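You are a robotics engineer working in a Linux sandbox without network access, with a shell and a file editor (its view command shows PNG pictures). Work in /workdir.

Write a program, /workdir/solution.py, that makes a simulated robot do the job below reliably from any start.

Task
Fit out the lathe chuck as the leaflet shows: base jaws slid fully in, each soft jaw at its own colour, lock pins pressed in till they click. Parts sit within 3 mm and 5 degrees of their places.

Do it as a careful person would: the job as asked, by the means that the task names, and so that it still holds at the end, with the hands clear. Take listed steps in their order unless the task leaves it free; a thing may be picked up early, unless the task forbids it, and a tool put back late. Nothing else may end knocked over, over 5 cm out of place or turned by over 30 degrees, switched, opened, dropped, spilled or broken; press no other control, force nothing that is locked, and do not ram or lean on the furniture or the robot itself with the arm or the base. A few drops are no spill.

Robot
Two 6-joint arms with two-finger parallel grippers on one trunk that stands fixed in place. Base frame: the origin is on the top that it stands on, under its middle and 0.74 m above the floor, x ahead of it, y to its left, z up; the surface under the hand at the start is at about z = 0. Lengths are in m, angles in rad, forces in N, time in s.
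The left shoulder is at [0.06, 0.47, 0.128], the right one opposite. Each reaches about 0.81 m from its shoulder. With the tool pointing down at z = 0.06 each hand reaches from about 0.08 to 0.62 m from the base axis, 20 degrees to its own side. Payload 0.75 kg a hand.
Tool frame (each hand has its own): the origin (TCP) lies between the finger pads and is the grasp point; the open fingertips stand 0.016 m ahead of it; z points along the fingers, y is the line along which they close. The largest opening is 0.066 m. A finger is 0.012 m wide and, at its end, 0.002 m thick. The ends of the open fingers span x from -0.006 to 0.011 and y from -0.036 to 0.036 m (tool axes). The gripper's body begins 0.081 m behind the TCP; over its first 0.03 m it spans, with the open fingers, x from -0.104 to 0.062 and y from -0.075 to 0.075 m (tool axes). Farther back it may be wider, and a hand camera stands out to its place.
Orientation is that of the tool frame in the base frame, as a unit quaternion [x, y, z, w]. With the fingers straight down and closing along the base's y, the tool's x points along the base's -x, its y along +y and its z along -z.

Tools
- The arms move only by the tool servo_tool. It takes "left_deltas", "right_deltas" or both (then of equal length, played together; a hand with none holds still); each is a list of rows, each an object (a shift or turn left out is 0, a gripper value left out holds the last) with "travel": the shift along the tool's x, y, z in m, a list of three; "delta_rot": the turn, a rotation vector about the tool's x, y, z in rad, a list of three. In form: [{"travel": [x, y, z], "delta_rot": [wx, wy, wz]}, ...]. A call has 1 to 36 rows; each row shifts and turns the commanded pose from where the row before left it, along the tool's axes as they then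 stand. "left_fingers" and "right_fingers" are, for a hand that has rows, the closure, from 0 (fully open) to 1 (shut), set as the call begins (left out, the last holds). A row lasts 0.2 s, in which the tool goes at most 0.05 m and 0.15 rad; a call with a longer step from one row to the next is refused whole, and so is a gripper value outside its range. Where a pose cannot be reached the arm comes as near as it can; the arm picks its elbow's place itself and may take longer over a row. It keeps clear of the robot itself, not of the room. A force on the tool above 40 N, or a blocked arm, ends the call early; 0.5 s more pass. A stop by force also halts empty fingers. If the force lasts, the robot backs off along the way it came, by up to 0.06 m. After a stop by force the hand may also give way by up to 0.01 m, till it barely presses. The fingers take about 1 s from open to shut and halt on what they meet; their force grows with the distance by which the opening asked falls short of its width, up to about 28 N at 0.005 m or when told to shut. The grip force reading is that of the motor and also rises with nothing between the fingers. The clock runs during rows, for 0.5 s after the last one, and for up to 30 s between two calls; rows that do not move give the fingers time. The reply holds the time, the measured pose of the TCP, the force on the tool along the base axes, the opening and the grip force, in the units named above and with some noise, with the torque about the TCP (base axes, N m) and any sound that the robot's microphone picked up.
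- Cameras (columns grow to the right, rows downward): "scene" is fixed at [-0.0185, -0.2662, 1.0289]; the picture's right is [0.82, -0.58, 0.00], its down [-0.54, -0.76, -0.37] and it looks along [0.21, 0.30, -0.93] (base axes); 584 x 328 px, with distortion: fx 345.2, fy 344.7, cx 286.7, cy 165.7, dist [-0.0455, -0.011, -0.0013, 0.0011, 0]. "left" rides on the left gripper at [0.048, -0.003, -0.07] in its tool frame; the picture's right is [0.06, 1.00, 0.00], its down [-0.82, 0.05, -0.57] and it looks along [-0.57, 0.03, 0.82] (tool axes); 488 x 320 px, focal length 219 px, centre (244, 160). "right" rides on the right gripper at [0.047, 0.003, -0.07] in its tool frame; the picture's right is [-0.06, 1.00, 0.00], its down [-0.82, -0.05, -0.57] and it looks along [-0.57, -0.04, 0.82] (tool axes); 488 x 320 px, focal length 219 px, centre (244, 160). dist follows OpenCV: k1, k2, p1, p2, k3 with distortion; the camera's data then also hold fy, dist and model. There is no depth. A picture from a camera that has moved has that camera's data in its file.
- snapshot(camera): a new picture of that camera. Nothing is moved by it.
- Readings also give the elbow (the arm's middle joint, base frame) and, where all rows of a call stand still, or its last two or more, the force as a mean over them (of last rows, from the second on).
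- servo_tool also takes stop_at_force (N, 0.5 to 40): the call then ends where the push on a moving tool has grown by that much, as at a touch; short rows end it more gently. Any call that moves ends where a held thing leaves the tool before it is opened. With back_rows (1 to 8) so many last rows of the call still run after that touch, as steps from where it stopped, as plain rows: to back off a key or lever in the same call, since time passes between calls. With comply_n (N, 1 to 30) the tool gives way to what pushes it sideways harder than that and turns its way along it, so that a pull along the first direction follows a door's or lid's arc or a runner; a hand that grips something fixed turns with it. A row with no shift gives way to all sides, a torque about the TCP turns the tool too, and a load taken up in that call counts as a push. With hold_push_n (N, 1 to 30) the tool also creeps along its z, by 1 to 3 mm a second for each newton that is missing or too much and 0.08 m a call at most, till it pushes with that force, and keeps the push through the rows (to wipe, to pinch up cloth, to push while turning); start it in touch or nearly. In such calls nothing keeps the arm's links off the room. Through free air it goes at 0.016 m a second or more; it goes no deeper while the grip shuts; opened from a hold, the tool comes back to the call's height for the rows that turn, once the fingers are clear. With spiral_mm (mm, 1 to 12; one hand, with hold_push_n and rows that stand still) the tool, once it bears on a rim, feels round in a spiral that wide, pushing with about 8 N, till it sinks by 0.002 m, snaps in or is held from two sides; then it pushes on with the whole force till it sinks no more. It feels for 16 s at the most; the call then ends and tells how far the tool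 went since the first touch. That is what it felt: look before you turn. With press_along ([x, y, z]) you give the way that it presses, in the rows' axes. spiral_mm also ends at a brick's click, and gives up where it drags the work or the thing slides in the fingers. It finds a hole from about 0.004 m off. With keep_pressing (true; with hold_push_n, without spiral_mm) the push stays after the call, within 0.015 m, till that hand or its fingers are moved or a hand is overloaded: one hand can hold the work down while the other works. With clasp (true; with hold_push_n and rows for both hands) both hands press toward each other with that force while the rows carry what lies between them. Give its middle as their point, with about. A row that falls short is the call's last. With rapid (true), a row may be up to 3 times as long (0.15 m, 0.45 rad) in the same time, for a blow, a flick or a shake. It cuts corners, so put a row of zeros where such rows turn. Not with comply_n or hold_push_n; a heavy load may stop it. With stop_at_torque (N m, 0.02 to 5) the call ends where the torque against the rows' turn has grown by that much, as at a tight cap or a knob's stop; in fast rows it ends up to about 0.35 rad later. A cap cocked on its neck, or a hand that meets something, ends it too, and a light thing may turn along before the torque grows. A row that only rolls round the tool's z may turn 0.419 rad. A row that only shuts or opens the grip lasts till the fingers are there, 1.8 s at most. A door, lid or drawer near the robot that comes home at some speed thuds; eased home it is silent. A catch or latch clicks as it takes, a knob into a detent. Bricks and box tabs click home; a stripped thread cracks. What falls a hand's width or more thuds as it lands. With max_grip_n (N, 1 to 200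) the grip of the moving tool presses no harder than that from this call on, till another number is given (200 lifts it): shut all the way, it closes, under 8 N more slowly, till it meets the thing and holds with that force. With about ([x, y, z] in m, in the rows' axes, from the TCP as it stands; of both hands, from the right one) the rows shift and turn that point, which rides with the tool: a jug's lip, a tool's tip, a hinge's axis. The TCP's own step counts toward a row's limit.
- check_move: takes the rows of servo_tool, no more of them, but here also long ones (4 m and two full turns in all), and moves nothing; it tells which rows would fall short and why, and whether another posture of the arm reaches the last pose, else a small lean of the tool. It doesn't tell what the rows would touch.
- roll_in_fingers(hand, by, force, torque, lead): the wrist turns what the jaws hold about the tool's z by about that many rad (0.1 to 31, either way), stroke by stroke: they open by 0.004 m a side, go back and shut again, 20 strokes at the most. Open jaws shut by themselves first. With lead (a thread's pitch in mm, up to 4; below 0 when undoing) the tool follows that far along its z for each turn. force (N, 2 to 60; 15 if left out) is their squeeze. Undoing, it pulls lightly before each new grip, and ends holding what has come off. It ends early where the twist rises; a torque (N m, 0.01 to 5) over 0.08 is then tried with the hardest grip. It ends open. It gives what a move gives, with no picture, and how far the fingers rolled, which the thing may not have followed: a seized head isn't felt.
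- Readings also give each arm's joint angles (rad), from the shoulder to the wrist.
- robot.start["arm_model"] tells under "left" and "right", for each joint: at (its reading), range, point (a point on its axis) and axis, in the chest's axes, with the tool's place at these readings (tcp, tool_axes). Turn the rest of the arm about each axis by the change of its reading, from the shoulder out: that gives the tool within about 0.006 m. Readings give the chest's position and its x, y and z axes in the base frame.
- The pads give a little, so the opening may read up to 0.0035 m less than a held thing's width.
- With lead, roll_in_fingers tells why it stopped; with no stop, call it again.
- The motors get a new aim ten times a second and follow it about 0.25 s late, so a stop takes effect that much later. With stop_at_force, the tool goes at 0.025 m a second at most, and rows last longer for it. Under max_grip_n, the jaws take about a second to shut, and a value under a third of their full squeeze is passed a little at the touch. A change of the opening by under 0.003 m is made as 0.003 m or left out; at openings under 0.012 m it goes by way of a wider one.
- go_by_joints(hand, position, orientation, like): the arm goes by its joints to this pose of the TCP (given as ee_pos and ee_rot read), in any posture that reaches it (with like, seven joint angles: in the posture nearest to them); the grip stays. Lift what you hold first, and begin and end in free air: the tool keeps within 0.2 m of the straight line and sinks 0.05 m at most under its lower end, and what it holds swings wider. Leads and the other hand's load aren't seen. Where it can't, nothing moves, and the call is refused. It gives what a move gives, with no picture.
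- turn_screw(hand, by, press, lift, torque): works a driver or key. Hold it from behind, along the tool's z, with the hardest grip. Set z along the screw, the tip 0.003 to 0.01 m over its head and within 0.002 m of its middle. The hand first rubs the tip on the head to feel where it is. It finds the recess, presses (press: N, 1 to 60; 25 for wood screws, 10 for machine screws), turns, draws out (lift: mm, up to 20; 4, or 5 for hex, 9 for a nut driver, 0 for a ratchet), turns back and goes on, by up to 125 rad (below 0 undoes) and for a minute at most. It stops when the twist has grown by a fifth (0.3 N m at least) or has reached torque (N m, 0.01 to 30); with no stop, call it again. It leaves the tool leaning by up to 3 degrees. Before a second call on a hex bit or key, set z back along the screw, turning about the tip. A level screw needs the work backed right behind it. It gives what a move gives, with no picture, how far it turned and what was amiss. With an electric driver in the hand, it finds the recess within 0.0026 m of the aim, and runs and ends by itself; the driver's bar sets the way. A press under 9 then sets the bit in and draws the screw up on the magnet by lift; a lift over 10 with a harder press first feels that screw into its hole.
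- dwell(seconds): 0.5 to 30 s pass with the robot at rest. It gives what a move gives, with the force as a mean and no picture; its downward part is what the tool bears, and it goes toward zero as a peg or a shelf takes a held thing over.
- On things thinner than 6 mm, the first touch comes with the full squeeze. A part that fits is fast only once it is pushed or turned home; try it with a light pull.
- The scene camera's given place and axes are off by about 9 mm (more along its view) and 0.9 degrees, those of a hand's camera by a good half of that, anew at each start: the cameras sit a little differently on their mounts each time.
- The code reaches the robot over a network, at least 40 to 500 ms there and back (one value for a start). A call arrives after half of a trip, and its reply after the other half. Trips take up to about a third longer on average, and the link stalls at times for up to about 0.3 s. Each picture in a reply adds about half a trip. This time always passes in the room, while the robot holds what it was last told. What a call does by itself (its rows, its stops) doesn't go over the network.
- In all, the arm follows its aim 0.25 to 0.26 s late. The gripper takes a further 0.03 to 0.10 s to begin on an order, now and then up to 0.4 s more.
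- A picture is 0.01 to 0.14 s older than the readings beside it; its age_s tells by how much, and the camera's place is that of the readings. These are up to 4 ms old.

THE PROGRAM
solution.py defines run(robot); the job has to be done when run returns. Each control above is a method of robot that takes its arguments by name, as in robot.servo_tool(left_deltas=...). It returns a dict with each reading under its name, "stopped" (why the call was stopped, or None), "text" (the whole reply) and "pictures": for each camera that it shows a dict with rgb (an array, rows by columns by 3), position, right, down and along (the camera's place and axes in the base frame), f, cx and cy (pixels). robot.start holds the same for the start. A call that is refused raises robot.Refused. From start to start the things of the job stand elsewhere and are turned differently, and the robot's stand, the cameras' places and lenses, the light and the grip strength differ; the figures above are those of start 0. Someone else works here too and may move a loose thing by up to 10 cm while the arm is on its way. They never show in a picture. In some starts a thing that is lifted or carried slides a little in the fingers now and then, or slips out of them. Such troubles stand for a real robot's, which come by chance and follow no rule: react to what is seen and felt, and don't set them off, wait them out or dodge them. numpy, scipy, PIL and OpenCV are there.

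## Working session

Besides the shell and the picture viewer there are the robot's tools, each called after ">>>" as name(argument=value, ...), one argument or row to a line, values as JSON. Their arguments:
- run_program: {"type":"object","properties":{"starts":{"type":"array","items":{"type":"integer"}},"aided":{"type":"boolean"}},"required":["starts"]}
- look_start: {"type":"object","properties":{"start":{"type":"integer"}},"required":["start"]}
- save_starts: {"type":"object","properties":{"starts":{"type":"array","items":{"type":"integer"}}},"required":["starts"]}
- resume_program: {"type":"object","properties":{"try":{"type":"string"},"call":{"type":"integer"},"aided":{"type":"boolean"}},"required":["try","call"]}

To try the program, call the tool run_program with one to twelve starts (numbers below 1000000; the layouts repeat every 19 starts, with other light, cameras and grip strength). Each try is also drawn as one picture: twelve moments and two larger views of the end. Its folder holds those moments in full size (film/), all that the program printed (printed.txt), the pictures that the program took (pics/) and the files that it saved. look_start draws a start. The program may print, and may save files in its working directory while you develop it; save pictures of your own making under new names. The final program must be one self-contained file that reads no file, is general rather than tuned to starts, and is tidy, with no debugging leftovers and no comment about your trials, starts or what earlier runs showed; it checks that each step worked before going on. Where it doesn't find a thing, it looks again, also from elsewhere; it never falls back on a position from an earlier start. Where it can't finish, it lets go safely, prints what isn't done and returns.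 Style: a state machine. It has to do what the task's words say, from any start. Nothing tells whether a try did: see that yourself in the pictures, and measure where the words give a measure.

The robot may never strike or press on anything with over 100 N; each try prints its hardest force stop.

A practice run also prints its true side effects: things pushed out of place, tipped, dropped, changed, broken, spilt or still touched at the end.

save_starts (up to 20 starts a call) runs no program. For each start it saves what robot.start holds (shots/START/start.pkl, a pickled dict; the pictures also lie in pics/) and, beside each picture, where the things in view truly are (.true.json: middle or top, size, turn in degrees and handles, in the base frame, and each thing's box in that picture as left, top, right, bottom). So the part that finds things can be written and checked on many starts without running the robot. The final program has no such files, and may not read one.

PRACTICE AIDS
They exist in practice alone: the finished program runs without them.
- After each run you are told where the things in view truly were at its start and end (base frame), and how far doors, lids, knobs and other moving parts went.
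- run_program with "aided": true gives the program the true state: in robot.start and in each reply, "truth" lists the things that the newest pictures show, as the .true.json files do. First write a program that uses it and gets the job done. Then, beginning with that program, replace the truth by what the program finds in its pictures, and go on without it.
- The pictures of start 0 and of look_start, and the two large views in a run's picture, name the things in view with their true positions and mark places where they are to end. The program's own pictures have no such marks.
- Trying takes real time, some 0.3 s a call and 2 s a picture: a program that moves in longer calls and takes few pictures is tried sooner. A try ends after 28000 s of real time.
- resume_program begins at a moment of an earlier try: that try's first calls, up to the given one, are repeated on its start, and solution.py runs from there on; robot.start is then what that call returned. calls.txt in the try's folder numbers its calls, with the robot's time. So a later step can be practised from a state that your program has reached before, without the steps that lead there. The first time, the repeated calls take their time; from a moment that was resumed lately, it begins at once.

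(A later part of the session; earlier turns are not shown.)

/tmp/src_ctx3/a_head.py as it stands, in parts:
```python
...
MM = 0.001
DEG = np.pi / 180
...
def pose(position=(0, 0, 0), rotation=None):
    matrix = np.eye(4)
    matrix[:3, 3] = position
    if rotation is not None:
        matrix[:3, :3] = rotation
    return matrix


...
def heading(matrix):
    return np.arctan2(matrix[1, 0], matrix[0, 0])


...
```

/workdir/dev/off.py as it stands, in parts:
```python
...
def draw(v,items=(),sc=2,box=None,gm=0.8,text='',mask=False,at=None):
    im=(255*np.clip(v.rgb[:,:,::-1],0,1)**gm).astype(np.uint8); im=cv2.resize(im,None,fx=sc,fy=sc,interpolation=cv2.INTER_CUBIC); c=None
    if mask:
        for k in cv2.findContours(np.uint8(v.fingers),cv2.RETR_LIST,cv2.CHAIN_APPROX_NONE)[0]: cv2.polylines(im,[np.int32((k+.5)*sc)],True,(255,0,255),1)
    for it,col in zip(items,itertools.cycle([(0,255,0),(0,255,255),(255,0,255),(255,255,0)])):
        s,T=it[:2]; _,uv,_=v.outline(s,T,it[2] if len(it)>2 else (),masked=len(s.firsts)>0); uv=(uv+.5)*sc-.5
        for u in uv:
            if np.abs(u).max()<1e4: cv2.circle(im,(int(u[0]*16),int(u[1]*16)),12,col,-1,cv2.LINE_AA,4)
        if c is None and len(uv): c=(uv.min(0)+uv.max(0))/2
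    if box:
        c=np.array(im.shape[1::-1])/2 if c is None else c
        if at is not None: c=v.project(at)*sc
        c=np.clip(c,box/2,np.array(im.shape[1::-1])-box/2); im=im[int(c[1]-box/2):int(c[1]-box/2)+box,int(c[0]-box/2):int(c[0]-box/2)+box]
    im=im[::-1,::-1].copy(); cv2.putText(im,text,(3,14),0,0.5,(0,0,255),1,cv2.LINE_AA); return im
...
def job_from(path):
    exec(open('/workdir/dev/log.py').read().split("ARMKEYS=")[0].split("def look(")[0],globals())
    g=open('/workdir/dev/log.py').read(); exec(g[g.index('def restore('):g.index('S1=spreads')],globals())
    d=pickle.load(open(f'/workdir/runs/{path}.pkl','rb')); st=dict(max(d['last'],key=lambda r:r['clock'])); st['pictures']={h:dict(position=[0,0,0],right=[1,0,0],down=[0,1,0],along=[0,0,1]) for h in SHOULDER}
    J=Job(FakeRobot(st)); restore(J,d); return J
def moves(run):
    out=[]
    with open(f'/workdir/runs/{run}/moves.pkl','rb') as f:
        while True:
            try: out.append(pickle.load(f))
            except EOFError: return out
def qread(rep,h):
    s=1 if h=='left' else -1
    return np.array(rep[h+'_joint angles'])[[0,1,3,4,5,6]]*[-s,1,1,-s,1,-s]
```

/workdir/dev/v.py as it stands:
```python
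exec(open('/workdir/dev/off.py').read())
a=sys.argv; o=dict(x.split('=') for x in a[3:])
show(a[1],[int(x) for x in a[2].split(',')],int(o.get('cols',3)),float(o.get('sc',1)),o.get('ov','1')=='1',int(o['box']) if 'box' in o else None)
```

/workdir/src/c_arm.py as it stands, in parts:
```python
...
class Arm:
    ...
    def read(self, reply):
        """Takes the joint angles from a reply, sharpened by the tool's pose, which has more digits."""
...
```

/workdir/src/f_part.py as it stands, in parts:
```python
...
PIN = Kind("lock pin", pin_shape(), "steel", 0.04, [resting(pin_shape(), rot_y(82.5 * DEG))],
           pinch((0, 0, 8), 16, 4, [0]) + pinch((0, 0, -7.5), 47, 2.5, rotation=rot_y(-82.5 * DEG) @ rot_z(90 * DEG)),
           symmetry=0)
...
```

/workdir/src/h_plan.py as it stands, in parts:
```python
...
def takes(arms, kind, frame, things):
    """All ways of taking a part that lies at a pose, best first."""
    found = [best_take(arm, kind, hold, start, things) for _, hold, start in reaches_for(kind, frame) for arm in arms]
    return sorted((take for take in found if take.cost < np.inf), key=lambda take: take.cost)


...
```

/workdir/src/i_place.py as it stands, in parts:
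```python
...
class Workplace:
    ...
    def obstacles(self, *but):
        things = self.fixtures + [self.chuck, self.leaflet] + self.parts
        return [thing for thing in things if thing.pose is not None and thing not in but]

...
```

```bash
cd /workdir; grep -H "left the tool\|blocked;\|out of reach\|BIG MISS" runs/017*/log.txt | cut -c10-175; for r in 8 15; do echo == $r; grep -v "^    " runs/017_start$r/log.txt | tail -8 | cut -c1-150; done; echo == 16; grep -v "^    [js]" runs/017_start16/log.txt | tail -34 | cut -c1-170
```

```text
start10/log.txt:    BIG MISS 25 [-4.2  5.2 -5.5] q [ 80.5  52.2  28.  -30.4 103.7  94.2] err [ 0.8  2.6 -3.5 -1.2  1.3 -0.1] sag [-0.   1.6 -1.2 -0.3  0.9 -0.8]
start10/log.txt:    BIG MISS 27 [-3.5 -4.9  3.1] q [68.2  8.  96.3 -5.7 46.1 11. ] err [ 0.2 -1.4  1.5 -0.1 -0.5  0.9] sag [ 0.1  0.3  0.1 -0.4  0.4  0. ]
start10/log.txt:    BIG MISS 72 [ 0.2 -3.1 -6.9] q [-53.7  36.7  38.5  12.1  95.6 128.5] err [-0.1  1.8 -2.  -0.3  1.2  0. ] sag [-0.3  1.3 -1.7  0.2  0.9  0. ]
start10/log.txt:    BIG MISS 75 [-3.4 -1.2 -5.9] q [  8.1 -27.4 110.1   0.   97.3   8.1] err [ 1.1 -0.9  1.8 -1.3 -1.   0.8] sag [ 0.7  0.4 -0.1 -1.  -0.   0.8]
start10/log.txt:    BIG MISS 97 [ 0.2 -0.4  6.3] q [-60.5   0.7 121.6  26.9  54.6 -90.3] err [-0.  -1.  -0.1 -0.   0.3 -0.3] sag [-0.2 -0.1 -0.6  0.2  0.4 -0.2]
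start10/log.txt:    BIG MISS 109 [ -2.3   2.1 -10. ] q [-60.5  37.8  62.    0.2  57.   -0.3] err [-0.1  0.5  0.7 -0.1 -0.1  0.1] sag [-0.2  1.6 -0.9  0.2  0.8 -0.1]
start10/log.txt:    BIG MISS 121 [0.1 0.1 7.6] q [-60.6  20.2  86.9   0.5  49.5  -0.6] err [ 0.  -1.   0.4 -0.  -0.5 -0. ] sag [-0.2  1.  -0.6  0.2  0.4 -0. ]
start10/log.txt:    BIG MISS 183 [-4.9  8.2  1.3] q [ 49.7  51.4  37.8  -0.   90.8 -36.5] err [ 1.2  1.4 -3.  -0.9  1.6  0.8] sag [ 0.1  1.4 -1.6  0.1  1.3 -0.1]
start10/log.txt:    BIG MISS 222 [ 0.4 -0.7 -6.3] q [70.3 44.5 41.6  0.6 94.2 70.5] err [ 0.   0.1  1.  -0.2 -0.7 -0.1] sag [ 0.3  0.9 -0.6 -0.3  0.5  0.1]
start10/log.txt:    BIG MISS 231 [ 0.3 -0.8  6.5] q [70.2 44.9 39.5  0.4 96.2 70.4] err [-0.1 -0.5 -0.3 -0.   0.4 -0.1] sag [ 0.3  0.6 -0.6 -0.2  0.6  0. ]
start10/log.txt:    BIG MISS 260 [-5.   5.3 -0.3] q [ 51.6  37.5  71.2  -7.7 100.3 -14.6] err [ 1.4  0.2 -0.2 -0.8  0.1  0.9] sag [ 0.1  0.2  0.1  0.1  0.2 -0.3]
start10/log.txt:    BIG MISS 425 [-3.6 -4.6 -3.6] q [  8.1 -27.4 110.1   0.   97.3   8.1] err [-0.  -1.3  1.6 -1.1 -0.9  0. ] sag [-0.3  0.2 -0.1 -0.7 -0.1  0.2]
start11/log.txt:    BIG MISS 8 [-2.1 -1.9 -5.6] q [ -74.2   52.8   27.5   24.3  119.4 -125.8] err [-0.4  1.  -0.7  0.4  0.2 -0.5] sag [-0.1  0.6 -0.1  0.2 -0.  -0. ]
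start11/log.txt:    BIG MISS 32 [ 1.1  0.1 -6.2] q [ 61.2  46.4  24.7  10.5 102.4 124. ] err [-0.1  0.6  0.1 -0.1  0.   0.4] sag [ 0.1  1.2  0.  -0.5  0.1  0.2]
start11/log.txt:    BIG MISS 35 [0.8 0.  8.5] q [ 51.   47.2  37.5  30.1  94.1 -86.4] err [-0.1 -0.4 -0.9 -0.   0.5  0.1] sag [ 0.   0.8 -0.8 -0.5  0.6  0.3]
start11/log.txt:    BIG MISS 77 [-2.7 -4.3  3.4] q [-51.2  38.4  37.8   0.  103.8 -51.2] err [-0.8  0.6 -1.8  0.7  0.9 -0.9] sag [ 0.1  0.7 -0.7 -0.3  0.5  0.1]
start11/log.txt:    BIG MISS 109 [ 3.   1.  -5.7] q [-60.1  38.8  53.9   0.2  64.7  -0.6] err [ 0.1  1.1 -1.   0.6  0.9 -0.4] sag [-0.   0.9 -0.5  0.   0.3 -0. ]
start11/log.txt:    BIG MISS 111 [-1.3  2.1 -7.3] q [-60.1  37.5  62.1   0.3  58.   -0.7] err [ 0.1  0.4  0.5 -0.2  0.   0.1] sag [ 0.   1.1 -0.2 -0.1  0.4  0. ]
start11/log.txt:    BIG MISS 123 [ 0.6 -0.3  6.7] q [-60.3  20.3  86.6   0.6  50.4  -1. ] err [ 0.  -0.9  0.4  0.  -0.7 -0. ] sag [ 0.1  0.5  0.2 -0.1 -0.1 -0.1]
start11/log.txt:    BIG MISS 207 [-4.3 -0.3 -4.7] q [  8.1 -27.4 110.1   0.   97.3   8.1] err [ 1.1 -0.8  1.5 -1.1 -0.4  0.9] sag [ 1.2 -0.3  1.  -1.2 -0.4  0.8]
start11/log.txt:    BIG MISS 215 [-2.3  1.6 -6.9] q [73.1 43.5 38.4 -7.1 95.9 71.8] err [ 0.4  1.2 -1.  -0.3  0.7 -0.1] sag [ 0.1  0.9 -0.9 -0.5  1.  -0.1]
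start11/log.txt:    BIG MISS 283 [-2.6  1.  -7.5] q [ 54.6  35.8  56.5  38.6  61.7 -61.7] err [ 0.3  0.8 -0.3 -0.4  0.5  0.1] sag [ 0.1  0.5 -0.3 -0.8  0.6  0.3]
start11/log.txt:    BIG MISS 298 [-2.6 -5.9  1.6] q [-54.6  20.1  69.6   0.   90.3   5.4] err [-1.1  0.5 -1.   1.   0.2 -0.9] sag [ 0.2  0.2  0.1 -0.3 -0.2 -0.1]
start11/log.txt:    BIG MISS 309 [-4.8 -0.1 -4.6] q [  8.1 -27.4 110.1   0.   97.3   8.1] err [ 1.1 -0.7  1.4 -1.  -0.2  1.3] sag [ 1.3 -0.3  1.3 -1.1 -0.4  1. ]
start11/log.txt:    BIG MISS 341 [-2.   2.3 -6.2] q [ 84.8  27.   71.5 -45.   69.4  81.3] err [ 0.4  0.9 -0.1 -0.5  0.   0.2] sag [ 0.4  0.8 -0.2 -0.5  0.4 -0.1]
start11/log.txt:    BIG MISS 366 [-4.6 -6.4  0.9] q [-66.1  20.3  69.4   0.   90.4  23.9] err [-1.4  0.7 -1.2  1.2  0.3 -1.2] sag [ 0.   0.3  0.1 -0.  -0.2 -0. ]
start11/log.txt:    BIG MISS 408 [ 3.9  0.1 -6.4] q [ 46.   27.6  70.5  45.3  73.3 -84.6] err [-0.   1.  -0.9 -1.2  0.2  0.5] sag [ 0.3  0.8 -0.8 -0.8  0.4  0.6]
start11/log.txt:    BIG MISS 423 [-7.5 -6.4  0.4] q [-60.2  30.5  53.3   0.   86.2  -0.2] err [-1.5  0.7 -1.2  1.2  0.7 -1.1] sag [ 0.1  0.3 -0.1 -0.1  0.2 -0.1]
start12/log.txt:    BIG MISS 23 [-6.6  2.9 -5. ] q [ 80.8  51.6  30.6 -30.2 102.1  95.5] err [ 1.   1.2 -1.  -0.9  0.5  0.3] sag [ 0.1  1.  -0.6 -0.1  0.3 -0.3]
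start12/log.txt:    BIG MISS 121 [ 1.2 -1.2  7.9] q [-61.3  20.8  85.5   0.9  51.5  -1.7] err [ 0.  -0.6 -0.4  0.   0.1  0. ] sag [ 0.   0.3  0.8  0.3 -0.3 -0.1]
start12/log.txt:    BIG MISS 160 [-1.8  0.9 -9.9] q [-50.9  40.4  58.2   6.3  67.6 154.7] err [ 0.   0.8  0.4 -0.3 -0.1 -0. ] sag [ 0.   0.6  0.7 -0.2 -0.2  0.1]
start12/log.txt:    BIG MISS 192 [-0.9 -1.1 -7.1] q [66.1 42.7 48.  -2.5 66.7  6.4] err [ 0.   0.2  0.9  0.1 -0.5  0.1] sag [-0.   1.5 -1.  -0.4  0.8 -0.2]
start12/log.txt:    BIG MISS 204 [-0.6  0.8  7.5] q [ 45.6   9.6 109.    8.5  62.1  81.7] err [ 0.  -1.4  0.4  0.3 -0.3 -0.1] sag [-0.  -0.1 -0.2 -0.1  0.4 -0.2]
start12/log.txt:    BIG MISS 253 [-7.5  0.3  0.9] q [  2.3   4.7 129.   51.5  48.8  68.3] err [ 0.2 -1.5  1.7  0.3 -0.6  0.2] sag [ 0.1  0.3 -0.6  0.1  0.8  0. ]
start12/log.txt:    BIG MISS 260 [ 3.7 -0.3 -6.6] q [ 54.9  33.8  60.   38.8  60.3 -62.3] err [-0.2  0.9 -0.6 -0.7  0.3  0.4] sag [ 0.   1.3 -1.  -0.3  0.7  0.2]
start12/log.txt:    BIG MISS 272 [-7.8 -4.1 -1.2] q [-55.6  20.2  69.5   0.   90.3   4.4] err [-1.6  0.   0.2  1.2  0.1 -1.3] sag [-0.  -0.4  1.1  0.1 -0.3  0.1]
start12/log.txt:    BIG MISS 336 [-9.7 -1.   1.4] q [-67.1  20.6  68.8   0.   90.6  22.9] err [-1.7 -0.6  0.6  1.3  0.  -1.5] sag [-0.1 -0.4  1.   0.3 -0.2  0.3]
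start13/log.txt:    BIG MISS 25 [ -2.4   0.7 -12.3] q [ 92.8  48.5  31.  -28.5  90.8  69.9] err [ 0.4  1.8 -1.  -0.7  0.8 -0.4] sag [ 0.2  1.5 -0.7 -0.6  0.6 -0.4]
start13/log.txt:    BIG MISS 52 [ 0.7  2.  -5.7] q [  92.    -0.3   93.5   -8.2   74.1 -146.6] err [-0.   1.1 -0.3 -0.2  0.3 -0.2] sag [ 0.6  0.6  0.2 -1.   0.3  0.5]
start13/log.txt:    BIG MISS 60 [ 1.2 -0.2 -7.3] q [-51.9  21.5  63.4   0.   95.1   8.1] err [-0.   1.4 -0.7  0.3  0.9 -0. ] sag [-0.1  0.5 -0.2  0.4  0.4  0.1]
start13/log.txt:    BIG MISS 104 [ 0.2  3.  -5.4] q [-65.6  25.   80.8   0.   73.3  -5.3] err [ 0.2  0.3  0.7 -0.  -0.2  0. ] sag [-0.1  1.3 -0.3  0.5  0.2 -0.1]
start13/log.txt:    BIG MISS 169 [-4.5 -6.1 -1. ] q [  8.1 -27.4 110.1   0.   97.3   8.1] err [-0.2 -1.9  1.5 -1.3 -0.9 -0. ] sag [-0.1 -0.6  0.7 -0.4 -0.1 -0.2]
start13/log.txt:    BIG MISS 179 [-1.7 -1.8 -8.8] q [ 80.   51.5  31.2 -13.7  62.5  22.8] err [ 0.1  0.6 -0.1  0.3  0.9 -0.4] sag [-0.   0.9  0.5 -0.8  0.3  0.1]
start13/log.txt:    BIG MISS 181 [ -0.1   0.  -10.4] q [ 80.   50.8  38.  -14.8  56.4  24.5] err [ 0.   0.6  0.7 -0.1 -0.7  0.2] sag [-0.   1.2  0.9 -0.9 -0.1  0.2]
start13/log.txt:    BIG MISS 192 [-1.4 -1.1  5.8] q [ 81.   41.3  51.  -16.1  53.2  27.4] err [ 0.  -0.7  0.3  0.3  0.1 -0.5] sag [-0.   1.2  1.1 -0.8 -0.2  0.1]
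start13/log.txt:    BIG MISS 194 [-0.9  1.7  9. ] q [ -8.1 -27.4 110.1   0.   97.3  -8.1] err [-0.5 -1.4 -0.8  1.  -0.  -0.7] sag [-0.5 -0.1  0.4  0.1 -0.2 -0.6]
start13/log.txt:    BIG MISS 195 [ 4.3 -3.1 -3. ] q [-89.5   7.7 111.6  -0.7  53.3   4. ] err [ 0.   1.1 -1.   1.5  0.5 -0.5] sag [-0.1  0.4 -0.2  1.   0.3 -0.7]
start13/log.txt:    BIG MISS 252 [ -4.4  -0.9 -10.1] q [ 81.1  41.6  46.1 -19.3  51.   27.9] err [0.3 0.4 0.6 0.1 0.3 0. ] sag [ 0.   1.   0.8 -0.7  0.   0. ]
start13/log.txt:    BIG MISS 265 [-1.7  3.6  5.9] q [ -8.1 -27.4 110.1   0.   97.3  -8.1] err [-0.1 -1.6 -0.   1.1 -0.4 -0.5] sag [-0.1 -0.2  0.8 -0.1 -0.5  0.1]
start13/log.txt:    BIG MISS 287 [-2.6 -1.6 -9. ] q [ 71.1  31.3  68.2  49.4  51.8 -70.3] err [ 0.2  0.5  0.4 -0.4  0.4 -0.2] sag [-0.1  0.9  0.5 -1.3  0.2  0.3]
start13/log.txt:    BIG MISS 301 [-2.4  2.4  5.2] q [ -8.1 -27.4 110.1   0.   97.3  -8.1] err [-0.7 -1.3 -0.1  1.3 -0.  -0.6] sag [-0.6 -0.2  0.6  0.  -0.3 -0.5]
start13/log.txt:    BIG MISS 302 [ 5.2 -1.6 -2.8] q [-76.1  -4.3 102.2   0.   82.2  13.9] err [ 0.2  1.1 -0.7  1.1  0.4  0.1] sag [ 0.1  0.6 -0.2  0.5  0.1 -0.1]
start13/log.txt:    BIG MISS 358 [-4.1  3.8  4.6] q [ -8.1 -27.4 110.1   0.   97.3  -8.1] err [-0.4 -1.5  0.2  1.4  0.2 -0. ] sag [-0.3 -0.5  0.8  0.1 -0.3 -0. ]
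start14/log.txt:    BIG MISS 8 [ 2.5 -0.9 -7. ] q [ -74.3   54.4   23.6   24.8  121.5 -124.9] err [ 0.2  2.4 -3.2  0.5  1.4  1. ] sag [ 0.   1.5 -1.3  0.5  1.1  0.8]
start14/log.txt:    BIG MISS 26 [-4.9  3.6 -4.1] q [  70.2   46.    23.7   -9.4  102.3 -132.4] err [ 1.   1.6 -2.1 -1.2  1.1  0.5] sag [ 0.1  1.2 -1.5 -0.4  0.9 -0.2]
start14/log.txt:    BIG MISS 46 [ 3.7 -5.9 -0.2] q [ 30.9 -21.4 112.    0.   89.4 -29.1] err [-2.2 -0.   0.   0.7 -0.1 -2.5] sag [ 0.1 -0.5  0.5  0.2 -0.2  0.2]
start14/log.txt:    BIG MISS 107 [-1.   1.8 -8.8] q [-60.4  37.6  62.3   0.2  57.6  -0.5] err [ 0.   0.3  1.  -0.1 -0.7  0.2] sag [-0.1  1.2  0.   0.1  0.3 -0.2]
start14/log.txt:    BIG MISS 119 [ 1.4 -0.2  7. ] q [-60.6  20.   87.2   0.5  49.3  -0.9] err [ 0.  -0.8  0.2  0.3 -0.5 -0.2] sag [-0.   0.4  0.4  0.4 -0.2 -0.3]
start14/log.txt:    BIG MISS 153 [-0.3  0.3 -8.3] q [-45.3  40.3  56.9  -0.   82.9  45. ] err [-0.   0.7  0.4  0.  -0.5 -0.1] sag [ 0.1  0.7  0.8 -0.1 -0.7 -0.2]
start14/log.txt:    BIG MISS 182 [-5.  -1.2  3.3] q [ -62.5   27.9   68.5   18.6   95.7 -122.9] err [-0.3 -0.9  0.6 -0.8 -0.4 -0.1] sag [-0.3  0.3  0.3 -0.1 -0.3 -0.4
start14/log.txt:    BIG MISS 252 [-1.3  0.3 -9.7] q [ 49.2  41.6  54.4  60.2  70.6 -85.7] err [ 0.2  0.8 -0.1 -0.7  0.3  0. ] sag [ 0.1  0.8 -0.2 -0.8 -0.1  0. ]
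start14/log.txt:    BIG MISS 267 [-9.4 -7.4 -1.5] q [-54.9  20.2  69.4   0.   90.4   5.1] err [-2.1  0.3 -0.2  1.5  0.1 -2. ] sag [-0.2 -0.3  0.9  0.1 -0.4 -0.4]
start14/log.txt:    BIG MISS 326 [-6.3 -6.6 -2.8] q [-66.4  20.4  69.2   0.   90.4  23.6] err [-1.7  1.1 -1.2  1.5  0.4 -1.5] sag [-0.4  0.1  0.5  0.4 -0.2 -0.3]
start14/log.txt:    BIG MISS 337 [-0.8  5.8 -1.5] q [ 46.9  36.8  69.3  -5.7  95.7 -14.3] err [ 0.9  0.8 -1.1 -0.7  0.3  0.9] sag [ 0.   0.6 -0.4  0.  -0.1  0.1]
start14/log.txt:    BIG MISS 377 [-10.   -8.5  -4. ] q [-60.4  30.5  53.3   0.1  86.2  -0.4] err [-2.   0.8 -0.6  1.7 -0.  -1.9] sag [-0.5 -0.3  1.3  0.4 -0.7 -0.5]
start15/log.txt:    BIG MISS 8 [ 1.8 -1.3 -5.8] q [ -61.7   45.2   27.8  -10.4  100.5 -124.1] err [-0.1  1.8 -2.4  0.5  1.3 -0.1] sag [-0.2  2.2 -2.   0.9  1.5 -0.1]
start15/log.txt:    BIG MISS 15 [ 2.5 -0.8  6.8] q [-56.1  49.1  22.6 -15.5 106.   79.3] err [ 0.1  2.6 -6.6 -0.1  3.1 -0.7] sag [-0.   3.1 -1.6  0.5  2.1 -0.7]
start15/log.txt:    BIG MISS 17 [-1.1  2.6 10.3] q [-68.6   9.3  95.5   6.   45.6 -11.6] err [-0.1 -2.   1.6  0.6 -1.8  0.1] sag [-0.1  1.3 -0.2  1.1  0.5 -0.5]
start15/log.txt:    BIG MISS 78 [-1.8 -3.  -5.3] q [ -64.    42.8   41.    -4.9   90.7 -138.5] err [-0.3  0.9 -0.7  0.   0.1 -0.1] sag [ 0.1  1.6 -0.7  0.7  0.5 -0. ]
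start15/log.txt:    BIG MISS 127 [-1.6  0.5 -6.2] q [-38.3  12.1 103.4  -0.1  64.5  60.4] err [-0.1  0.7  0.3  0.1 -0.3 -0.4] sag [-0.1  1.1 -0.   0.6  0.  -0.5]
start15/log.txt:    BIG MISS 157 [1.5 1.  5.8] q [-57.9  12.2 102.   -0.   65.8  59.2] err [ 0.2 -1.   0.3  0.1 -0.3 -0.1] sag [ 0.2  0.7 -0.2  0.9  0.1 -0.2]
start15/log.txt:    BIG MISS 245 [5.  0.3 3.6] q [-19.2   2.9 131.6  25.6  76.1  30.5] err [-0.2 -0.1 -0.7  0.8  0.4 -0.2] sag [-0.1  0.3 -0.4  0.2  0.7 -0.1]
start15/log.txt:    BIG MISS 254 [ 0.6 -1.6 -6.2] q [ 45.5  23.8  76.7  45.9  71.1 -86. ] err [ 0.   0.3  0.4 -0.6 -0.2  0.6] sag [-0.1  0.5  0.2 -0.4  0.4  0.2]
start16/log.txt:    BIG MISS 11 [-2.1 -2.5  6.6] q [-54.1  41.9  41.4 -14.7 100.6 103.7] err [-0.1 -1.2  0.9 -0.6 -1.2 -1. ] sag [-0.1  0.6 -0.5  0.2  0.4 -0.1]
start16/log.txt:    BIG MISS 74 [ 0.3 -9.  -1.7] q [-31.4  22.7  85.3   0.   71.9 114.2] err [-1.1  1.1 -1.4  0.4  0.4 -1. ] sag [ 0.1  0.4  0.1 -0.4 -0.2  0. ]
start16/log.txt:    BIG MISS 105 [-0.4  3.8 -8.1] q [-63.2  39.4  58.    3.3  45.3  -5.4] err [-0.1  0.4  0.3  0.9  0.9 -0.1] sag [-0.2  0.4  0.8  0.4  0.2 -0.3]
start16/log.txt:    BIG MISS 107 [ 0.4  0.1 -8. ] q [-63.2  39.   65.1   3.6  38.7  -5.8] err [ 0.   0.7  0.   0.2 -0.3 -0.6] sag [-0.2  0.8  0.8  0.5  0.  -0.6]
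start16/log.txt:    BIG MISS 119 [-0.9  0.3  8.4] q [-63.1  39.5  57.9   3.   45.4  -5.1] err [ 0.  -0.8  0.2 -0.4  0.   0.2] sag [-0.2  0.5  0.7  0.   0.  -0. ]
start16/log.txt:    BIG MISS 133 [-0.   0.2  6.7] q [-63.5  27.2  76.6   2.1  49.9  -5. ] err [-0.  -0.9  0.5  0.1 -0.6 -0. ] sag [ 0.   0.3  0.4  0.1 -0.1  0.1]
start16/log.txt:    BIG MISS 147 [-0.5  0.6 -6. ] q [-46.6  17.   96.   -0.1  67.3 -93.5] err [ 0.   0.7  0.1 -0.1 -0.2  0. ] sag [ 0.1  0.4  0.3 -0.6 -0.4  0.2]
start16/log.txt:    BIG MISS 191 [-4.2  3.6 -3.8] q [  8.1 -27.4 110.1   0.   97.3   8.1] err [ 2.1 -0.6  1.1 -1.  -0.2  1.9] sag [ 1.9 -0.4  1.5 -1.2 -0.8  1.7]
start16/log.txt:    BIG MISS 193 [-3.5  4.2 -5.3] q [  47.3   44.3   51.1    0.    84.7 -149.7] err [ 0.8  1.2 -1.2 -0.6  0.8  0.7] sag [ 0.2  0.9 -0.8  0.1  0.7  0.1
start16/log.txt:    BIG MISS 195 [-0.4 -1.9 -6.1] q [  47.4   45.9   52.1    0.    81.9 -147.9] err [-0.1  0.   1.1 -0.  -0.9  0.1] sag [ 0.1  1.  -0.3  0.1  0.3  0.1
start16/log.txt:    BIG MISS 218 [-13.8  -6.5   0.4] q [-78.   37.2  64.3  -0.2  71.    0.9] err [-2.2  0.7 -1.4  1.8  0.5 -2.1] sag [ 0.1  0.2  0.3  0.5 -0.3 -0.1]
start16/log.txt:    BIG MISS 296 [-10.7  -8.5   4.3] q [ -57.4   28.5   63.4    0.1   88.  -118. ] err [-2.1 -0.2 -0.5  1.3  0.1 -2. ] sag [-0.  -0.2  0.7 -0.  -0.6 -
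start16/log.txt:      # 322 right hand out of reach, approached as far as the arm can: row 2 (row 2: the arm would meet the robot's body; short by 0.011 m and 0.0 rad
start16/log.txt:    BIG MISS 322 [ 0.3 -5.6 10. ] q [ 11.8 -22.  156.9  39.3  52.2  63.6] err [-1.8 -2.4 -1.  -2.3  3.5  1.4] sag [-0.7 -1.5 -0.5 -0.4  1.2  1. ]
start16/log.txt:    BIG MISS 323 [-5.4 -2.2  3.7] q [ 11.8 -22.  156.9  39.3  52.2  63.6] err [-0.4 -1.2 -0.1 -1.4  2.3  0.8] sag [-0.8 -2.  -0.6 -1.   2.   1.3]
start16/log.txt:      # 327 right hand out of reach, approached as far as the arm can: row 7 (row 7: the arm would meet the robot's body; short by 0.004 m and 0.0 rad
start16/log.txt:    BIG MISS 327 [-2.6 -7.4  5.9] q [ 17.3 -15.1 159.   46.7  43.1  58.9] err [-1.7 -2.6 -0.  -3.6  2.6  2.7] sag [-1.8 -3.3 -0.6 -2.3  3.8  2.4]
start16/log.txt:      # 328 right hand out of reach, approached as far as the arm can: row 1 (row 1: the arm would meet the robot's body; short by 0.004 m and 0.0 rad
start16/log.txt:    BIG MISS 328 [-2.3 -7.3  5. ] q [ 17.3 -15.1 159.   46.7  43.1  58.9] err [-1.7 -2.2 -0.  -3.4  2.4  2.7] sag [-2.3 -3.9 -0.6 -3.   4.5  3. ]
start16/log.txt:      # 329 right hand out of reach, approached as far as the arm can: row 1 (row 1: the arm would meet the robot's body; short by 0.004 m and 0.0 rad
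< truncated lines 94-135 >
... approached as far as the arm can: row 5 (row 5: the arm would meet the robot's body; short by 0.003 m and 0.0 rad
start16/log.txt:    BIG MISS 391 [ -5.4 -11.8   9.9] q [ 27.8 -18.6 158.1  35.7  38.1  81.7] err [-0.7 -5.3  0.5 -6.   3.8  5. ] sag [ -8.8 -13.5  -0.   -5.7  19.6   
start16/log.txt:    BIG MISS 392 [-4.6 -9.1  6.6] q [ 27.8 -18.6 158.1  35.7  38.1  81.7] err [ 0.5 -4.2  0.5 -5.6  2.1  5.1] sag [ -8.6 -14.2   0.2  -6.4  20.3   3. 
start16/log.txt:    BIG MISS 393 [-3.  -9.1  3.3] q [ 27.8 -18.6 158.1  35.7  38.1  81.7] err [ 0.5 -3.   0.5 -5.5  1.2  5.2] sag [ -8.4 -14.9   0.3  -7.1  20.7   3.7
start16/log.txt:    BIG MISS 394 [-2.2 -8.8  1.6] q [ 27.8 -18.6 158.1  35.7  38.1  81.7] err [ 0.3 -2.3  0.5 -4.9  0.8  4.6] sag [ -8.3 -15.6   0.5  -7.8  21.    4.4
start16/log.txt:    BIG MISS 395 [-1.3 -8.9 -0.7] q [ 27.8 -18.6 158.1  35.7  38.1  81.7] err [ 0.3 -1.5  0.5 -4.7  0.1  4.6] sag [ -8.2 -16.    0.6  -8.4  21.    5. 
start17/log.txt:    BIG MISS 22 [ -4.6   3.1 -14.8] q [ 81.1  57.   19.7 -29.9  97.1  75.7] err [ 0.8  4.6 -6.  -1.3  2.6 -1.2] sag [ 0.1  1.6 -1.4 -0.5  1.8 -1.5]
start17/log.txt:    BIG MISS 159 [-1.4  2.5 -9.1] q [-38.5  19.1  95.8  -2.8  42.9   6.6] err [ 0.   0.7  0.6  0.4 -0.4 -0.5] sag [-0.1  0.6  0.6 -0.2 -0.4  0.2]
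start17/log.txt:    BIG MISS 206 [-5.   2.8 -7.1] q [  47.6   49.5   43.     8.8   99.7 -143.7] err [ 0.9  0.6  0.2 -0.7 -0.1  0.8] sag [-0.1  0.4  0.4  0.1 -0.3 -0.1
start17/log.txt:    BIG MISS 215 [-0.2 -0.3 -6.3] q [  48.4   48.5   44.8    9.6   98.4 -140.2] err [ 0.   0.6  0.2 -0.1 -0.3 -0.3] sag [-0.1  0.7  0.3 -0.1 -0.3 -0.2
start17/log.txt:    BIG MISS 228 [ 0.1 -0.1  6.9] q [ 57.3  45.1  34.5  13.3  93.1 -61.1] err [-0.1 -0.1 -1.1  0.2  0.8  0.1] sag [ 0.1  0.6 -0.6 -0.3  0.5  0. ]
start17/log.txt:    BIG MISS 231 [-6.2 -0.6 -4.8] q [-80.4  38.4  61.8  -0.1  79.7 -71.2] err [-1.2  0.7 -0.3  1.3  0.3 -1.2] sag [-0.2  0.6  0.2  0.4  0.2  0.1]
start17/log.txt:      # 242 stopped in row 7 (left hand): the held thing left the tool; the commanded pose is now the measured one
start17/log.txt:    BIG MISS 248 [-13.6  -1.8   2.8] q [-81.2  43.   53.6  -0.   83.5  94.3] err [-2.  -0.3  0.1  1.5  0.  -1.6] sag [-0.1  0.   0.5  0.2 -0.1  0.3]
start17/log.txt:    BIG MISS 286 [-1.7  0.7 -5.9] q [ 60.6  38.7  51.5  26.1  51.6 -38.4] err [-0.   0.8 -0.5  0.5  0.8 -0.5] sag [-0.1  0.8 -0.3 -0.1  0.4 -0.3]
start17/log.txt:    BIG MISS 311 [-9.6 -4.6  6.2] q [-51.3  12.6  80.6   0.   86.8   8.7] err [-1.7 -0.9  0.1  0.5  0.2 -1.5] sag [ 0.1 -0.2  0.7 -0.5 -0.2  0.1]
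start17/log.txt:    BIG MISS 322 [-4.5  7.7  2. ] q [ 64.9  28.6  91.  -41.7  66.3 -71.7] err [ 1.2  0.3 -0.5 -0.8  0.2  0.7] sag [-0.2 -0.1  0.4  0.2 -0.2 -0.4]
start17/log.txt:    BIG MISS 343 [-5.3 -5.5  2.8] q [-63.6  11.8  81.8   0.   86.4  -3.6] err [-1.4  0.1 -0.7  1.   0.1 -1.2] sag [-0.1  0.1  0.5 -0.2 -0.5  0.1]
start17/log.txt:    BIG MISS 356 [0.8 6.  6. ] q [ 60.1  14.7 109.6 -19.7  79.7 -33.7] err [ 1.1 -0.4 -0.7 -1.2  0.4  0.7] sag [-0.3 -0.1 -0.2 -0.  -0.  -0.4]
start17/log.txt:      # 367 stopped in row 5 (right hand): the held thing left the tool; the commanded pose is now the measured one
start17/log.txt:    BIG MISS 391 [-5.3 -6.2  1.9] q [-57.7  21.   68.6  -0.4  80.4   2.3] err [-1.2  0.4 -1.   0.9  0.4 -1. ] sag [-0.1  0.3  0.3 -0.3 -0.3  0.2]
start18/log.txt:    BIG MISS 8 [-2.3 -3.1 -5.6] q [ -85.    45.7   33.7   27.2  116.2 -116.2] err [-0.5  1.5 -1.4  0.7  0.5  0. ] sag [-0.3  1.1 -1.   0.6  0.4  0.2]
start18/log.txt:    BIG MISS 26 [-1.6 -5.4 -5.5] q [ 75.5   6.6  99.1 -10.8  45.7  21.1] err [ 0.  -0.5  1.7 -0.2 -0.8  1.1] sag [ 0.   0.8 -0.  -0.8  0.4  0.3]
start18/log.txt:    BIG MISS 100 [ -2.    1.4 -12.1] q [-65.5  39.6  51.    1.5  74.5  -5.9] err [-0.2  1.1  0.1  0.1  0.5 -0.1] sag [ 0.   1.   0.5  0.2 -0.2  0.1]
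start18/log.txt:    BIG MISS 112 [-0.7 -1.8  6. ] q [-65.6  39.6  51.    1.9  74.5  -6.3] err [-0.1  0.4 -1.9 -0.   1.5  0.2] sag [-0.1  1.4 -1.1  0.2  1.2  0.1]
start18/log.txt:    BIG MISS 184 [-0.   2.2 -8.1] q [70.6 48.3 30.3 -2.7 86.5 10.2] err [ 0.1  1.9 -2.2 -0.1  1.  -0.6] sag [ 0.1  2.  -1.3 -0.7  1.3 -0.2]
start18/log.txt:    BIG MISS 200 [0.7 0.4 9.7] q [ 63.4  11.2 106.3  -0.1  62.6 -20.4] err [-0.2 -1.6  0.3  0.3 -0.2  0.1] sag [ 0.  -0.3  0.1 -0.5  0.3 -0.1]
start18/log.txt:      # 209 stopped in row 7 (right hand): the held thing left the tool; the commanded pose is now the measured one
start18/log.txt:    BIG MISS 271 [ 1.3 -1.6 -5.6] q [ 55.3  33.7  64.1  52.3  65.4 -80.7] err [-0.1  0.4 -0.1 -0.6  0.4  0.1] sag [-0.   0.4  0.3 -0.2  0.1  0.2]
start18/log.txt:    BIG MISS 299 [-3.4  6.1  0.9] q [35.1 16.1 99.2 -0.  64.6 65.7] err [ 1.1 -0.1 -0.1 -0.3 -0.1  0.5] sag [-0.3 -0.1  0.5  0.6  0.1 -0.4]
start18/log.txt:      # 331 stopped in row 12 (right hand): the held thing left the tool; the commanded pose is now the measured one
start18/log.txt:    BIG MISS 332 [3.1 0.6 5.2] q [ 33.1  -8.7 106.3   0.   82.4  33.1] err [ 0.4 -0.4 -0.6 -1.  -0.3  0.8] sag [ 0.   0.2  0.  -0.1  0.   0.1]
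start18/log.txt:    BIG MISS 340 [ 0.6 -1.3 -6.9] q [  57.1   18.7   98.5   79.6   56.9 -108.5] err [ 0.   0.3  0.2 -1.1 -0.5  0.6] sag [ 0.   0.6 -0.  -1.1 -0.3  0.5
start18/log.txt:    BIG MISS 355 [-4.8 -4.9 -2.4] q [-72.9  16.7  74.7   0.   88.6  17.1] err [-1.3  1.1 -1.2  1.1  0.6 -0.7] sag [-0.4  0.7 -0.8  0.3  0.8 -0. ]
start18/log.txt:      # 392 stopped in row 11 (right hand): the held thing left the tool; the commanded pose is now the measured one
start18/log.txt:    BIG MISS 393 [-5.1  0.8  4.2] q [ 81.4   6.1  89.5  -9.4  96.1 -38.7] err [ 0.3 -0.9  0.1  0.9 -0.4 -0.8] sag [ 0.   0.1  0.2  0.  -0.1 -0.3]
start7/log.txt:    BIG MISS 22 [-5.5  0.8 -5. ] q [  8.1 -27.4 110.1   0.   97.3   8.1] err [ 1.9 -1.   1.7 -1.5 -0.5  1.7] sag [ 1.5 -0.3  1.1 -1.1 -0.4  1.4]
start7/log.txt:    BIG MISS 23 [-4.5  1.8 -5.3] q [ 88.3  51.9  29.6 -29.7 106.4 101.7] err [ 0.7  0.8 -0.2 -0.8  0.   0.5] sag [ 0.1  0.9 -0.  -0.3 -0.  -0.1]
start7/log.txt:    BIG MISS 34 [-1.6 -3.5  5.3] q [ 70.3  31.5  53.3   9.1  87.4 130.5] err [ 0.  -1.9  2.2 -0.  -1.4  0.1] sag [ 0.2  0.5  0.1 -0.4  0.2  0.1]
start7/log.txt:    BIG MISS 178 [ 0.2  2.1 -6.9] q [-82.4  47.7  49.3   7.4  81.3 -76.9] err [ 0.1  0.4  0.5 -0.1 -0.2 -0.1] sag [ 0.   0.9 -0.9  0.3  0.3 -0.1]
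start7/log.txt:    BIG MISS 210 [-0.4  0.8 -7.5] q [ 82.1  36.6  50.6   0.2  92.9 -98. ] err [ 0.1  0.9 -0.2 -0.2  0.1 -0.3] sag [ 0.3  0.7  0.2 -0.5  0.2  0.1]
start7/log.txt:    BIG MISS 270 [-2.4 -0.1 -6.8] q [ 62.1  29.4  67.6  42.4  62.8 -71.2] err [ 0.4  0.2  0.5 -0.8 -0.4  0.3] sag [ 0.1  0.4  0.9 -0.4 -0.2 -0.2]
start7/log.txt:    BIG MISS 283 [-7.3 -7.4  0.5] q [-67.2   9.7  84.6   0.   85.6  22.8] err [-1.8  0.7 -1.   1.   0.1 -1.1] sag [-0.2  0.6 -0.3 -0.1 -0.1 -0. ]
start8/log.txt:    BIG MISS 22 [ -2.6   4.4 -13.7] q [ 63.9  46.4  24.6   0.  108.9 123.9] err [ 0.8  3.9 -4.7 -0.9  2.6  0.3] sag [ 0.4  1.7 -1.7 -0.4  1.7 -0.1]
start8/log.txt:    BIG MISS 93 [ 1.5 -1.2 -8.2] q [87.7 33.7 69.3 -2.4 62.2  9.3] err [ 0.3  0.9 -0.2 -1.5  0.4  0.3] sag [-0.1  0.9  0.  -0.6  0.1  0.1]
start8/log.txt:    BIG MISS 100 [-0.3 -2.6 -7. ] q [87.3 36.8 64.4 -2.2 63.8  8.7] err [-0.   0.3  0.8  0.1 -0.3  0.2] sag [-0.1  1.4  0.3 -0.7  0.1  0.2]
start8/log.txt:    BIG MISS 101 [0.1 2.9 8.1] q [ 42.9  21.1  82.   15.3  73.9 -80.7] err [ 0.1 -0.5 -0.7  0.3  0.3  0. ] sag [ 0.   0.9 -0.3 -0.4  0.4  0.2]
start8/log.txt:    BIG MISS 119 [ 2.  -7.8  3.4] q [-46.9   6.2 110.4   0.   63.4  33.7] err [-1.1  0.5 -1.3  0.9  0.1 -0.8] sag [ 0.1 -0.  -0.  -0.3 -0.5  0.1]
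start8/log.txt:    BIG MISS 168 [-4.4 -0.4 -4.2] q [  8.1 -27.4 110.1   0.   97.3   8.1] err [ 1.1 -0.9  1.5 -1.1 -0.5  1. ] sag [ 1.  -0.1  1.1 -0.9 -0.7  0.8]
start8/log.txt:    BIG MISS 242 [ 3.9 -1.5 -6.4] q [ 75.   28.4  69.2 -43.3  63.9  73.7] err [-0.1  1.  -0.3 -1.   0.7  0. ] sag [ 0.4  0.9 -0.2 -0.3  0.6 -0. ]
start8/log.txt:    BIG MISS 257 [-5.9 -4.9  2.9] q [-57.5  23.6  64.6  -0.4  81.8   2.6] err [-1.3  0.2 -0.8  1.   0.5 -0.9] sag [-0.1  0.1  0.4  0.  -0.2 -0.1]
start8/log.txt:    BIG MISS 271 [-5.6 -0.4 -4.4] q [  8.1 -27.4 110.1   0.   97.3   8.1] err [ 1.2 -1.2  1.7 -1.2 -0.6  1.1] sag [ 1.1 -0.4  1.3 -1.  -0.8  0.8]
start9/log.txt:    BIG MISS 14 [-0.7  3.3 -5.7] q [-88.5  25.6  70.6  30.2  83.8 -91.9] err [ 0.1 -0.   1.  -0.5 -0.2 -0.2] sag [-0.   1.2  0.5  0.6 -0.1 -0.2]
start9/log.txt:    BIG MISS 61 [ 7.9  5.2 -3.6] q [-46.2   9.   81.4   0.   89.6  13.8] err [ 1.3  0.9 -0.6  0.   0.5  1. ] sag [-0.3  0.6 -0.   0.7 -0.1 -0.6]
start9/log.txt:    BIG MISS 66 [ 2.  -0.7 -5.9] q [-92.4  -1.   94.8   8.3  73.7 146.1] err [-0.2  0.9  0.   1.1  0.2 -0.3] sag [-0.4  0.9  0.3  1.1 -0.1 -0.5]
start9/log.txt:    BIG MISS 78 [ 0.6  1.6 -7.8] q [-68.2  30.2  62.5  -0.3  87.3 -98.3] err [ 0.1  1.  -0.2 -0.   0.6  0.4] sag [-0.1  1.1  0.1  0.8  0.  -0.2]
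start9/log.txt:    BIG MISS 100 [-2.   1.  -6.5] q [-68.2  38.3  57.    5.   55.  -10. ] err [-0.3  0.6 -0.1  0.5  0.7 -0.2] sag [-0.1  1.5  0.1  0.9  0.5 -0.2]
start9/log.txt:    BIG MISS 113 [-0.8 -1.7 16.6] q [-69.6  19.2  89.5   5.9  40.8 -13.5] err [ 0.1 -1.7  0.1 -0.8 -0.6  0. ] sag [ 0.   0.4  0.3  0.  -0.3  0.1]
start9/log.txt:      # 125 stopped in row 26 (left hand): the held thing left the tool; the commanded pose is now the measured one
start9/log.txt:    BIG MISS 164 [ 0.1  2.6 -6.1] q [-88.1   7.  110.9   2.4  55.1 162.2] err [ 0.   0.7  0.2 -0.   0.2  0. ] sag [-0.2  0.3  0.5  0.3 -0.2 -0.4]
start9/log.txt:    BIG MISS 183 [ 1.9 -4.3 -4.3] q [ 93.3  -9.5 132.4   8.7  55.4 -79.9] err [ 0.3  0.3  0.6 -1.1  0.1  0.9] sag [ 0.3  0.3  0.6 -0.8  0.   0.6]
start9/log.txt:      # 191 stopped in row 7 (right hand): the held thing left the tool; the commanded pose is now the measured one
== 8
212 v55 t=510 the red soft jaw: right cost 0.6 0.3+0.2 pitch 0>-0 cpu 0.1
235 v59 t=552 the lock pin at green: right cost 6.6 3.3+3.0 pitch -38>45 cpu 4.3
255 v63 t=598 press the lock pin at green
270 v65 t=633 the lock pin at red RELAY: right cost 7.1 0.5+0.4 pitch -0>-0 cpu 14.1
294 v69 t=697 the lock pin at red: right cost 6.5 2.4+4.0 pitch -30>53 cpu 1.7
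318 v73 t=742 press the lock pin at red
330 v74 t=768 finish the lock pin at blue
Not done: the lock pin at blue.
== 15
203 v52 t=443 the green soft jaw: right cost 1.0 0.6+0.2 pitch 7>7 cpu 0.2
224 v56 t=480 the red soft jaw: right cost 0.9 0.6+0.2 pitch 7>7 cpu 0.1
243 v60 t=513 the lock pin at green: right cost 6.4 3.1+3.0 pitch -38>45 cpu 7.3
264 v64 t=567 press the lock pin at green
276 v65 t=589 the lock pin at blue: right cost 6.5 3.2+3.0 pitch -37>45 cpu 2.3
297 v69 t=632 press the lock pin at blue
309 v70 t=653 finish the lock pin at red
Not done: the lock pin at red.
== 16
    BIG MISS 353 [4.4 5.1 2. ] q [  9.9 -26.9 153.4  33.9  56.6  70.3] err [-0.4  1.4 -0.7  2.2  0.2 -2.8] sag [-6.  -6.4  0.2 -4.5 11.   2.7]
353 v70 t=731 the lock pin at red: right cost 7.1 3.1+4.0 pitch -30>53 cpu 3.1
355 v71 t=736 the lock pin at red: right cost 7.5 2.4+5.1 pitch -23>60 cpu 3.3
    BIG MISS 356 [-1.4  8.7  6.2] q [ 20.9 -29.9 154.   27.6  54.   86.7] err [ 0.5 -0.5 -0.3  2.7  0.6 -2.6] sag [-6.  -6.8 -0.1 -3.  11.7  0.9]
      # 362 right hand out of reach, approached as far as the arm can: row 5 (row 5: the arm would meet the robot's body; short by 0.005 m and 0.0 rad)
    BIG MISS 362 [-4.6 -7.2  8.6] q [ 27.6 -18.4 158.   35.7  38.4  81. ] err [-0.6 -4.   0.3 -3.8  3.2  3.3] sag [-5.6 -8.6  0.6 -3.5 12.5  1.6]
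    BIG MISS 363 [-3.8 -6.5  5.8] q [ 27.6 -18.4 158.   35.7  38.4  81. ] err [-0.2 -3.1  0.3 -3.6  2.1  3.1] sag [-5.6 -9.3  0.7 -4.2 13.2  2.3]
    BIG MISS 364 [-3.4 -6.   3.4] q [ 27.6 -18.4 158.   35.7  38.4  81. ] err [-0.1 -2.2  0.3 -3.2  1.6  2.5] sag [-5.7 -9.9  0.8 -4.8 13.6  2.9]
366 v72 t=754 SETBACK in grasp the fingers met something on their way down
    grasp w 30.0 [ 10.1   0.3  -0.2  -0.1 -45.1   0.1]
366 v72 t=754 recover the lock pin at red
    BIG MISS 368 [1.6 5.  3.6] q [ 24.  -27.4 156.5  27.4  48.   86.8] err [-1.   0.7 -0.7  2.5  1.  -3.1] sag [ -6.4 -10.3   0.5  -4.5  14.6   2.6]
    BIG MISS 369 [6.1 5.4 2.5] q [ 19.8 -31.  153.5  27.4  56.1  84.7] err [-1.   1.9 -1.1  2.3  0.2 -2.9] sag [-6.9 -9.4 -0.  -3.5 14.6  1.7]
369 v72 t=760 the lock pin at red: right cost 7.5 2.4+5.1 pitch -23>60 cpu 3.3
      # 377 right hand out of reach, approached as far as the arm can: row 5 (row 5: the arm would meet the robot's body; short by 0.005 m and 0.0 rad)
    BIG MISS 377 [ -5.1 -10.6  10.4] q [ 27.7 -18.6 158.1  35.7  38.2  81.6] err [-1.3 -5.   0.3 -4.9  4.2  4. ] sag [ -7.  -10.9   0.4  -4.6  15.5   2.1]
    BIG MISS 378 [-5.4 -9.   6.9] q [ 27.7 -18.6 158.1  35.7  38.2  81.6] err [-0.3 -3.8  0.4 -4.8  3.   3.7] sag [ -7.2 -11.6   0.5  -5.3  16.2   2.8]
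    BIG MISS 379 [-4.7 -7.9  5. ] q [ 27.7 -18.6 158.1  35.7  38.2  81.6] err [ 0.2 -3.2  0.4 -4.7  2.1  3.9] sag [ -7.1 -12.2   0.6  -5.9  16.9   3.4]
    BIG MISS 380 [-3.4 -7.5  3.5] q [ 27.7 -18.6 158.1  35.7  38.2  81.6] err [ 0.2 -2.6  0.4 -4.4  1.5  3.7] sag [ -7.  -12.8   0.8  -6.5  17.3   4. ]
    BIG MISS 381 [-1.  -8.3  1. ] q [ 27.7 -18.6 158.1  35.7  38.2  81.6] err [-0.5 -1.7  0.4 -3.7  0.7  2.6] sag [ -7.1 -13.3   0.9  -7.1  17.5   4.6]
381 v73 t=778 SETBACK in grasp the fingers met something on their way down
    grasp w 30.0 [ 10.1   0.3  -0.2  -0.1 -45.1   0.1]
381 v73 t=778 recover the lock pin at red
    BIG MISS 383 [4.6 7.  5.8] q [ 23.7 -28.4 156.4  26.1  48.7  87.7] err [-1.1  0.8 -1.2  2.9  0.9 -3.9] sag [ -7.9 -12.8   0.   -5.7  18.2   3.2]
    BIG MISS 384 [7.5 8.  2.1] q [ 19.4 -31.8 152.9  26.7  56.6  84.7] err [-0.9  2.8 -1.5  3.  -0.  -3.9] sag [ -8.3 -11.8  -0.7  -4.8  18.2   2.3]
384 v73 t=783 the lock pin at red: right cost 7.5 2.4+5.1 pitch -23>60 cpu 2.6
    BIG MISS 387 [-5.2 -3.6  0.2] q [ 23.7 -25.9 156.   29.9  47.7  85.7] err [-0.2 -1.3  0.7 -0.8  0.9 -0.2] sag [ -8.6 -12.2  -0.5  -4.5  18.8   1.4]
      # 391 right hand out of reach, approached as far as the arm can: row 5 (row 5: the arm would meet the robot's body; short by 0.003 m and 0.0 rad)
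    BIG MISS 391 [ -5.4 -11.8   9.9] q [ 27.8 -18.6 158.1  35.7  38.1  81.7] err [-0.7 -5.3  0.5 -6.   3.8  5. ] sag [ -8.8 -13.5  -0.   -5.7  19.6   2.3]
    BIG MISS 392 [-4.6 -9.1  6.6] q [ 27.8 -18.6 158.1  35.7  38.1  81.7] err [ 0.5 -4.2  0.5 -5.6  2.1  5.1] sag [ -8.6 -14.2   0.2  -6.4  20.3   3. ]
    BIG MISS 393 [-3.  -9.1  3.3] q [ 27.8 -18.6 158.1  35.7  38.1  81.7] err [ 0.5 -3.   0.5 -5.5  1.2  5.2] sag [ -8.4 -14.9   0.3  -7.1  20.7   3.7]
    BIG MISS 394 [-2.2 -8.8  1.6] q [ 27.8 -18.6 158.1  35.7  38.1  81.7] err [ 0.3 -2.3  0.5 -4.9  0.8  4.6] sag [ -8.3 -15.6   0.5  -7.8  21.    4.4]
    BIG MISS 395 [-1.3 -8.9 -0.7] q [ 27.8 -18.6 158.1  35.7  38.1  81.7] err [ 0.3 -1.5  0.5 -4.7  0.1  4.6] sag [ -8.2 -16.    0.6  -8.4  21.    5. ]
395 v74 t=800 SETBACK in grasp the fingers met something on their way down
```

```bash
cd /workdir; cat > dev/t.py <<'E'
exec(open('/workdir/dev/off.py').read())
for p in ('017_start8/state330','017_start15/state309'):
    J=job_from(p)
    for q in J.parts:
        if not q.seat: print(p,q.name,None if q.pose is None else (q.middle/MM,round(np.degrees(np.arctan2(q.pose[1,2],q.pose[0,2]))),round(heading(q.pose)/DEG)))
    pin=[q for q in J.parts if q.kind is PIN and not q.seat][0]
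    if pin.pose is not None: print(len(takes(J.arms,PIN,pin.pose,J.obstacles(pin))), len(takes(J.arms,PIN,pin.pose,J.obstacles(pin,J.parts[0]))))
import re
top=[]
for n in range(7,19):
    for c,k,rep,st in moves('017_start%d'%n):
        for h in ('left','right'):
            if h+'_deltas' in k:
                q=np.degrees(qread(rep,h))
                if q[2]>144 and n!=16: top.append((round(q[2]),n,'body' in rep['text'],list(np.int32(q))))
print(sorted(top)[-8:])
E
python3 dev/t.py | sed 's/np.int32//g'; python3 dev/v.py 017_start15 18,19,20,21,22,23 cols=3 sc=0.9
```

```text
017_start8/state330 pin stand (array([ 311.4, -306.8,   19.1]), -112, 90)
017_start8/state330 lock pin (array([ 278.5, -339.7,    7. ]), -13, -13)
0 51
017_start15/state309 pin stand (array([ 393.7, -324.2,   19.1]), 84, 57)
017_start15/state309 lock pin (array([ 454.2, -375.2,    6.8]), 55, 54)
0 17
[(153, 13, False, [(-55), (-22), (152), (0), (50), (8)]), (153, 13, False, [(-55), (-22), (152), (0), (50), (8)]), (153, 13, False, [(-54), (-22), (152), (0), (49), (9)]), (154, 7, False, [(-71), (-26), (154), (-4), (52), (-1)]), (154, 7, False, [(-71), (-26), (154), (-4), (52), (0)]), (154, 7, False, [(-71), (-26), (154), (-4), (52), (0)]), (154, 7, False, [(-71), (-25), (154), (-4), (52), (0)]), (159, 10, False, [(111), (-24), (158), (-52), (51), (-65)])]
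```

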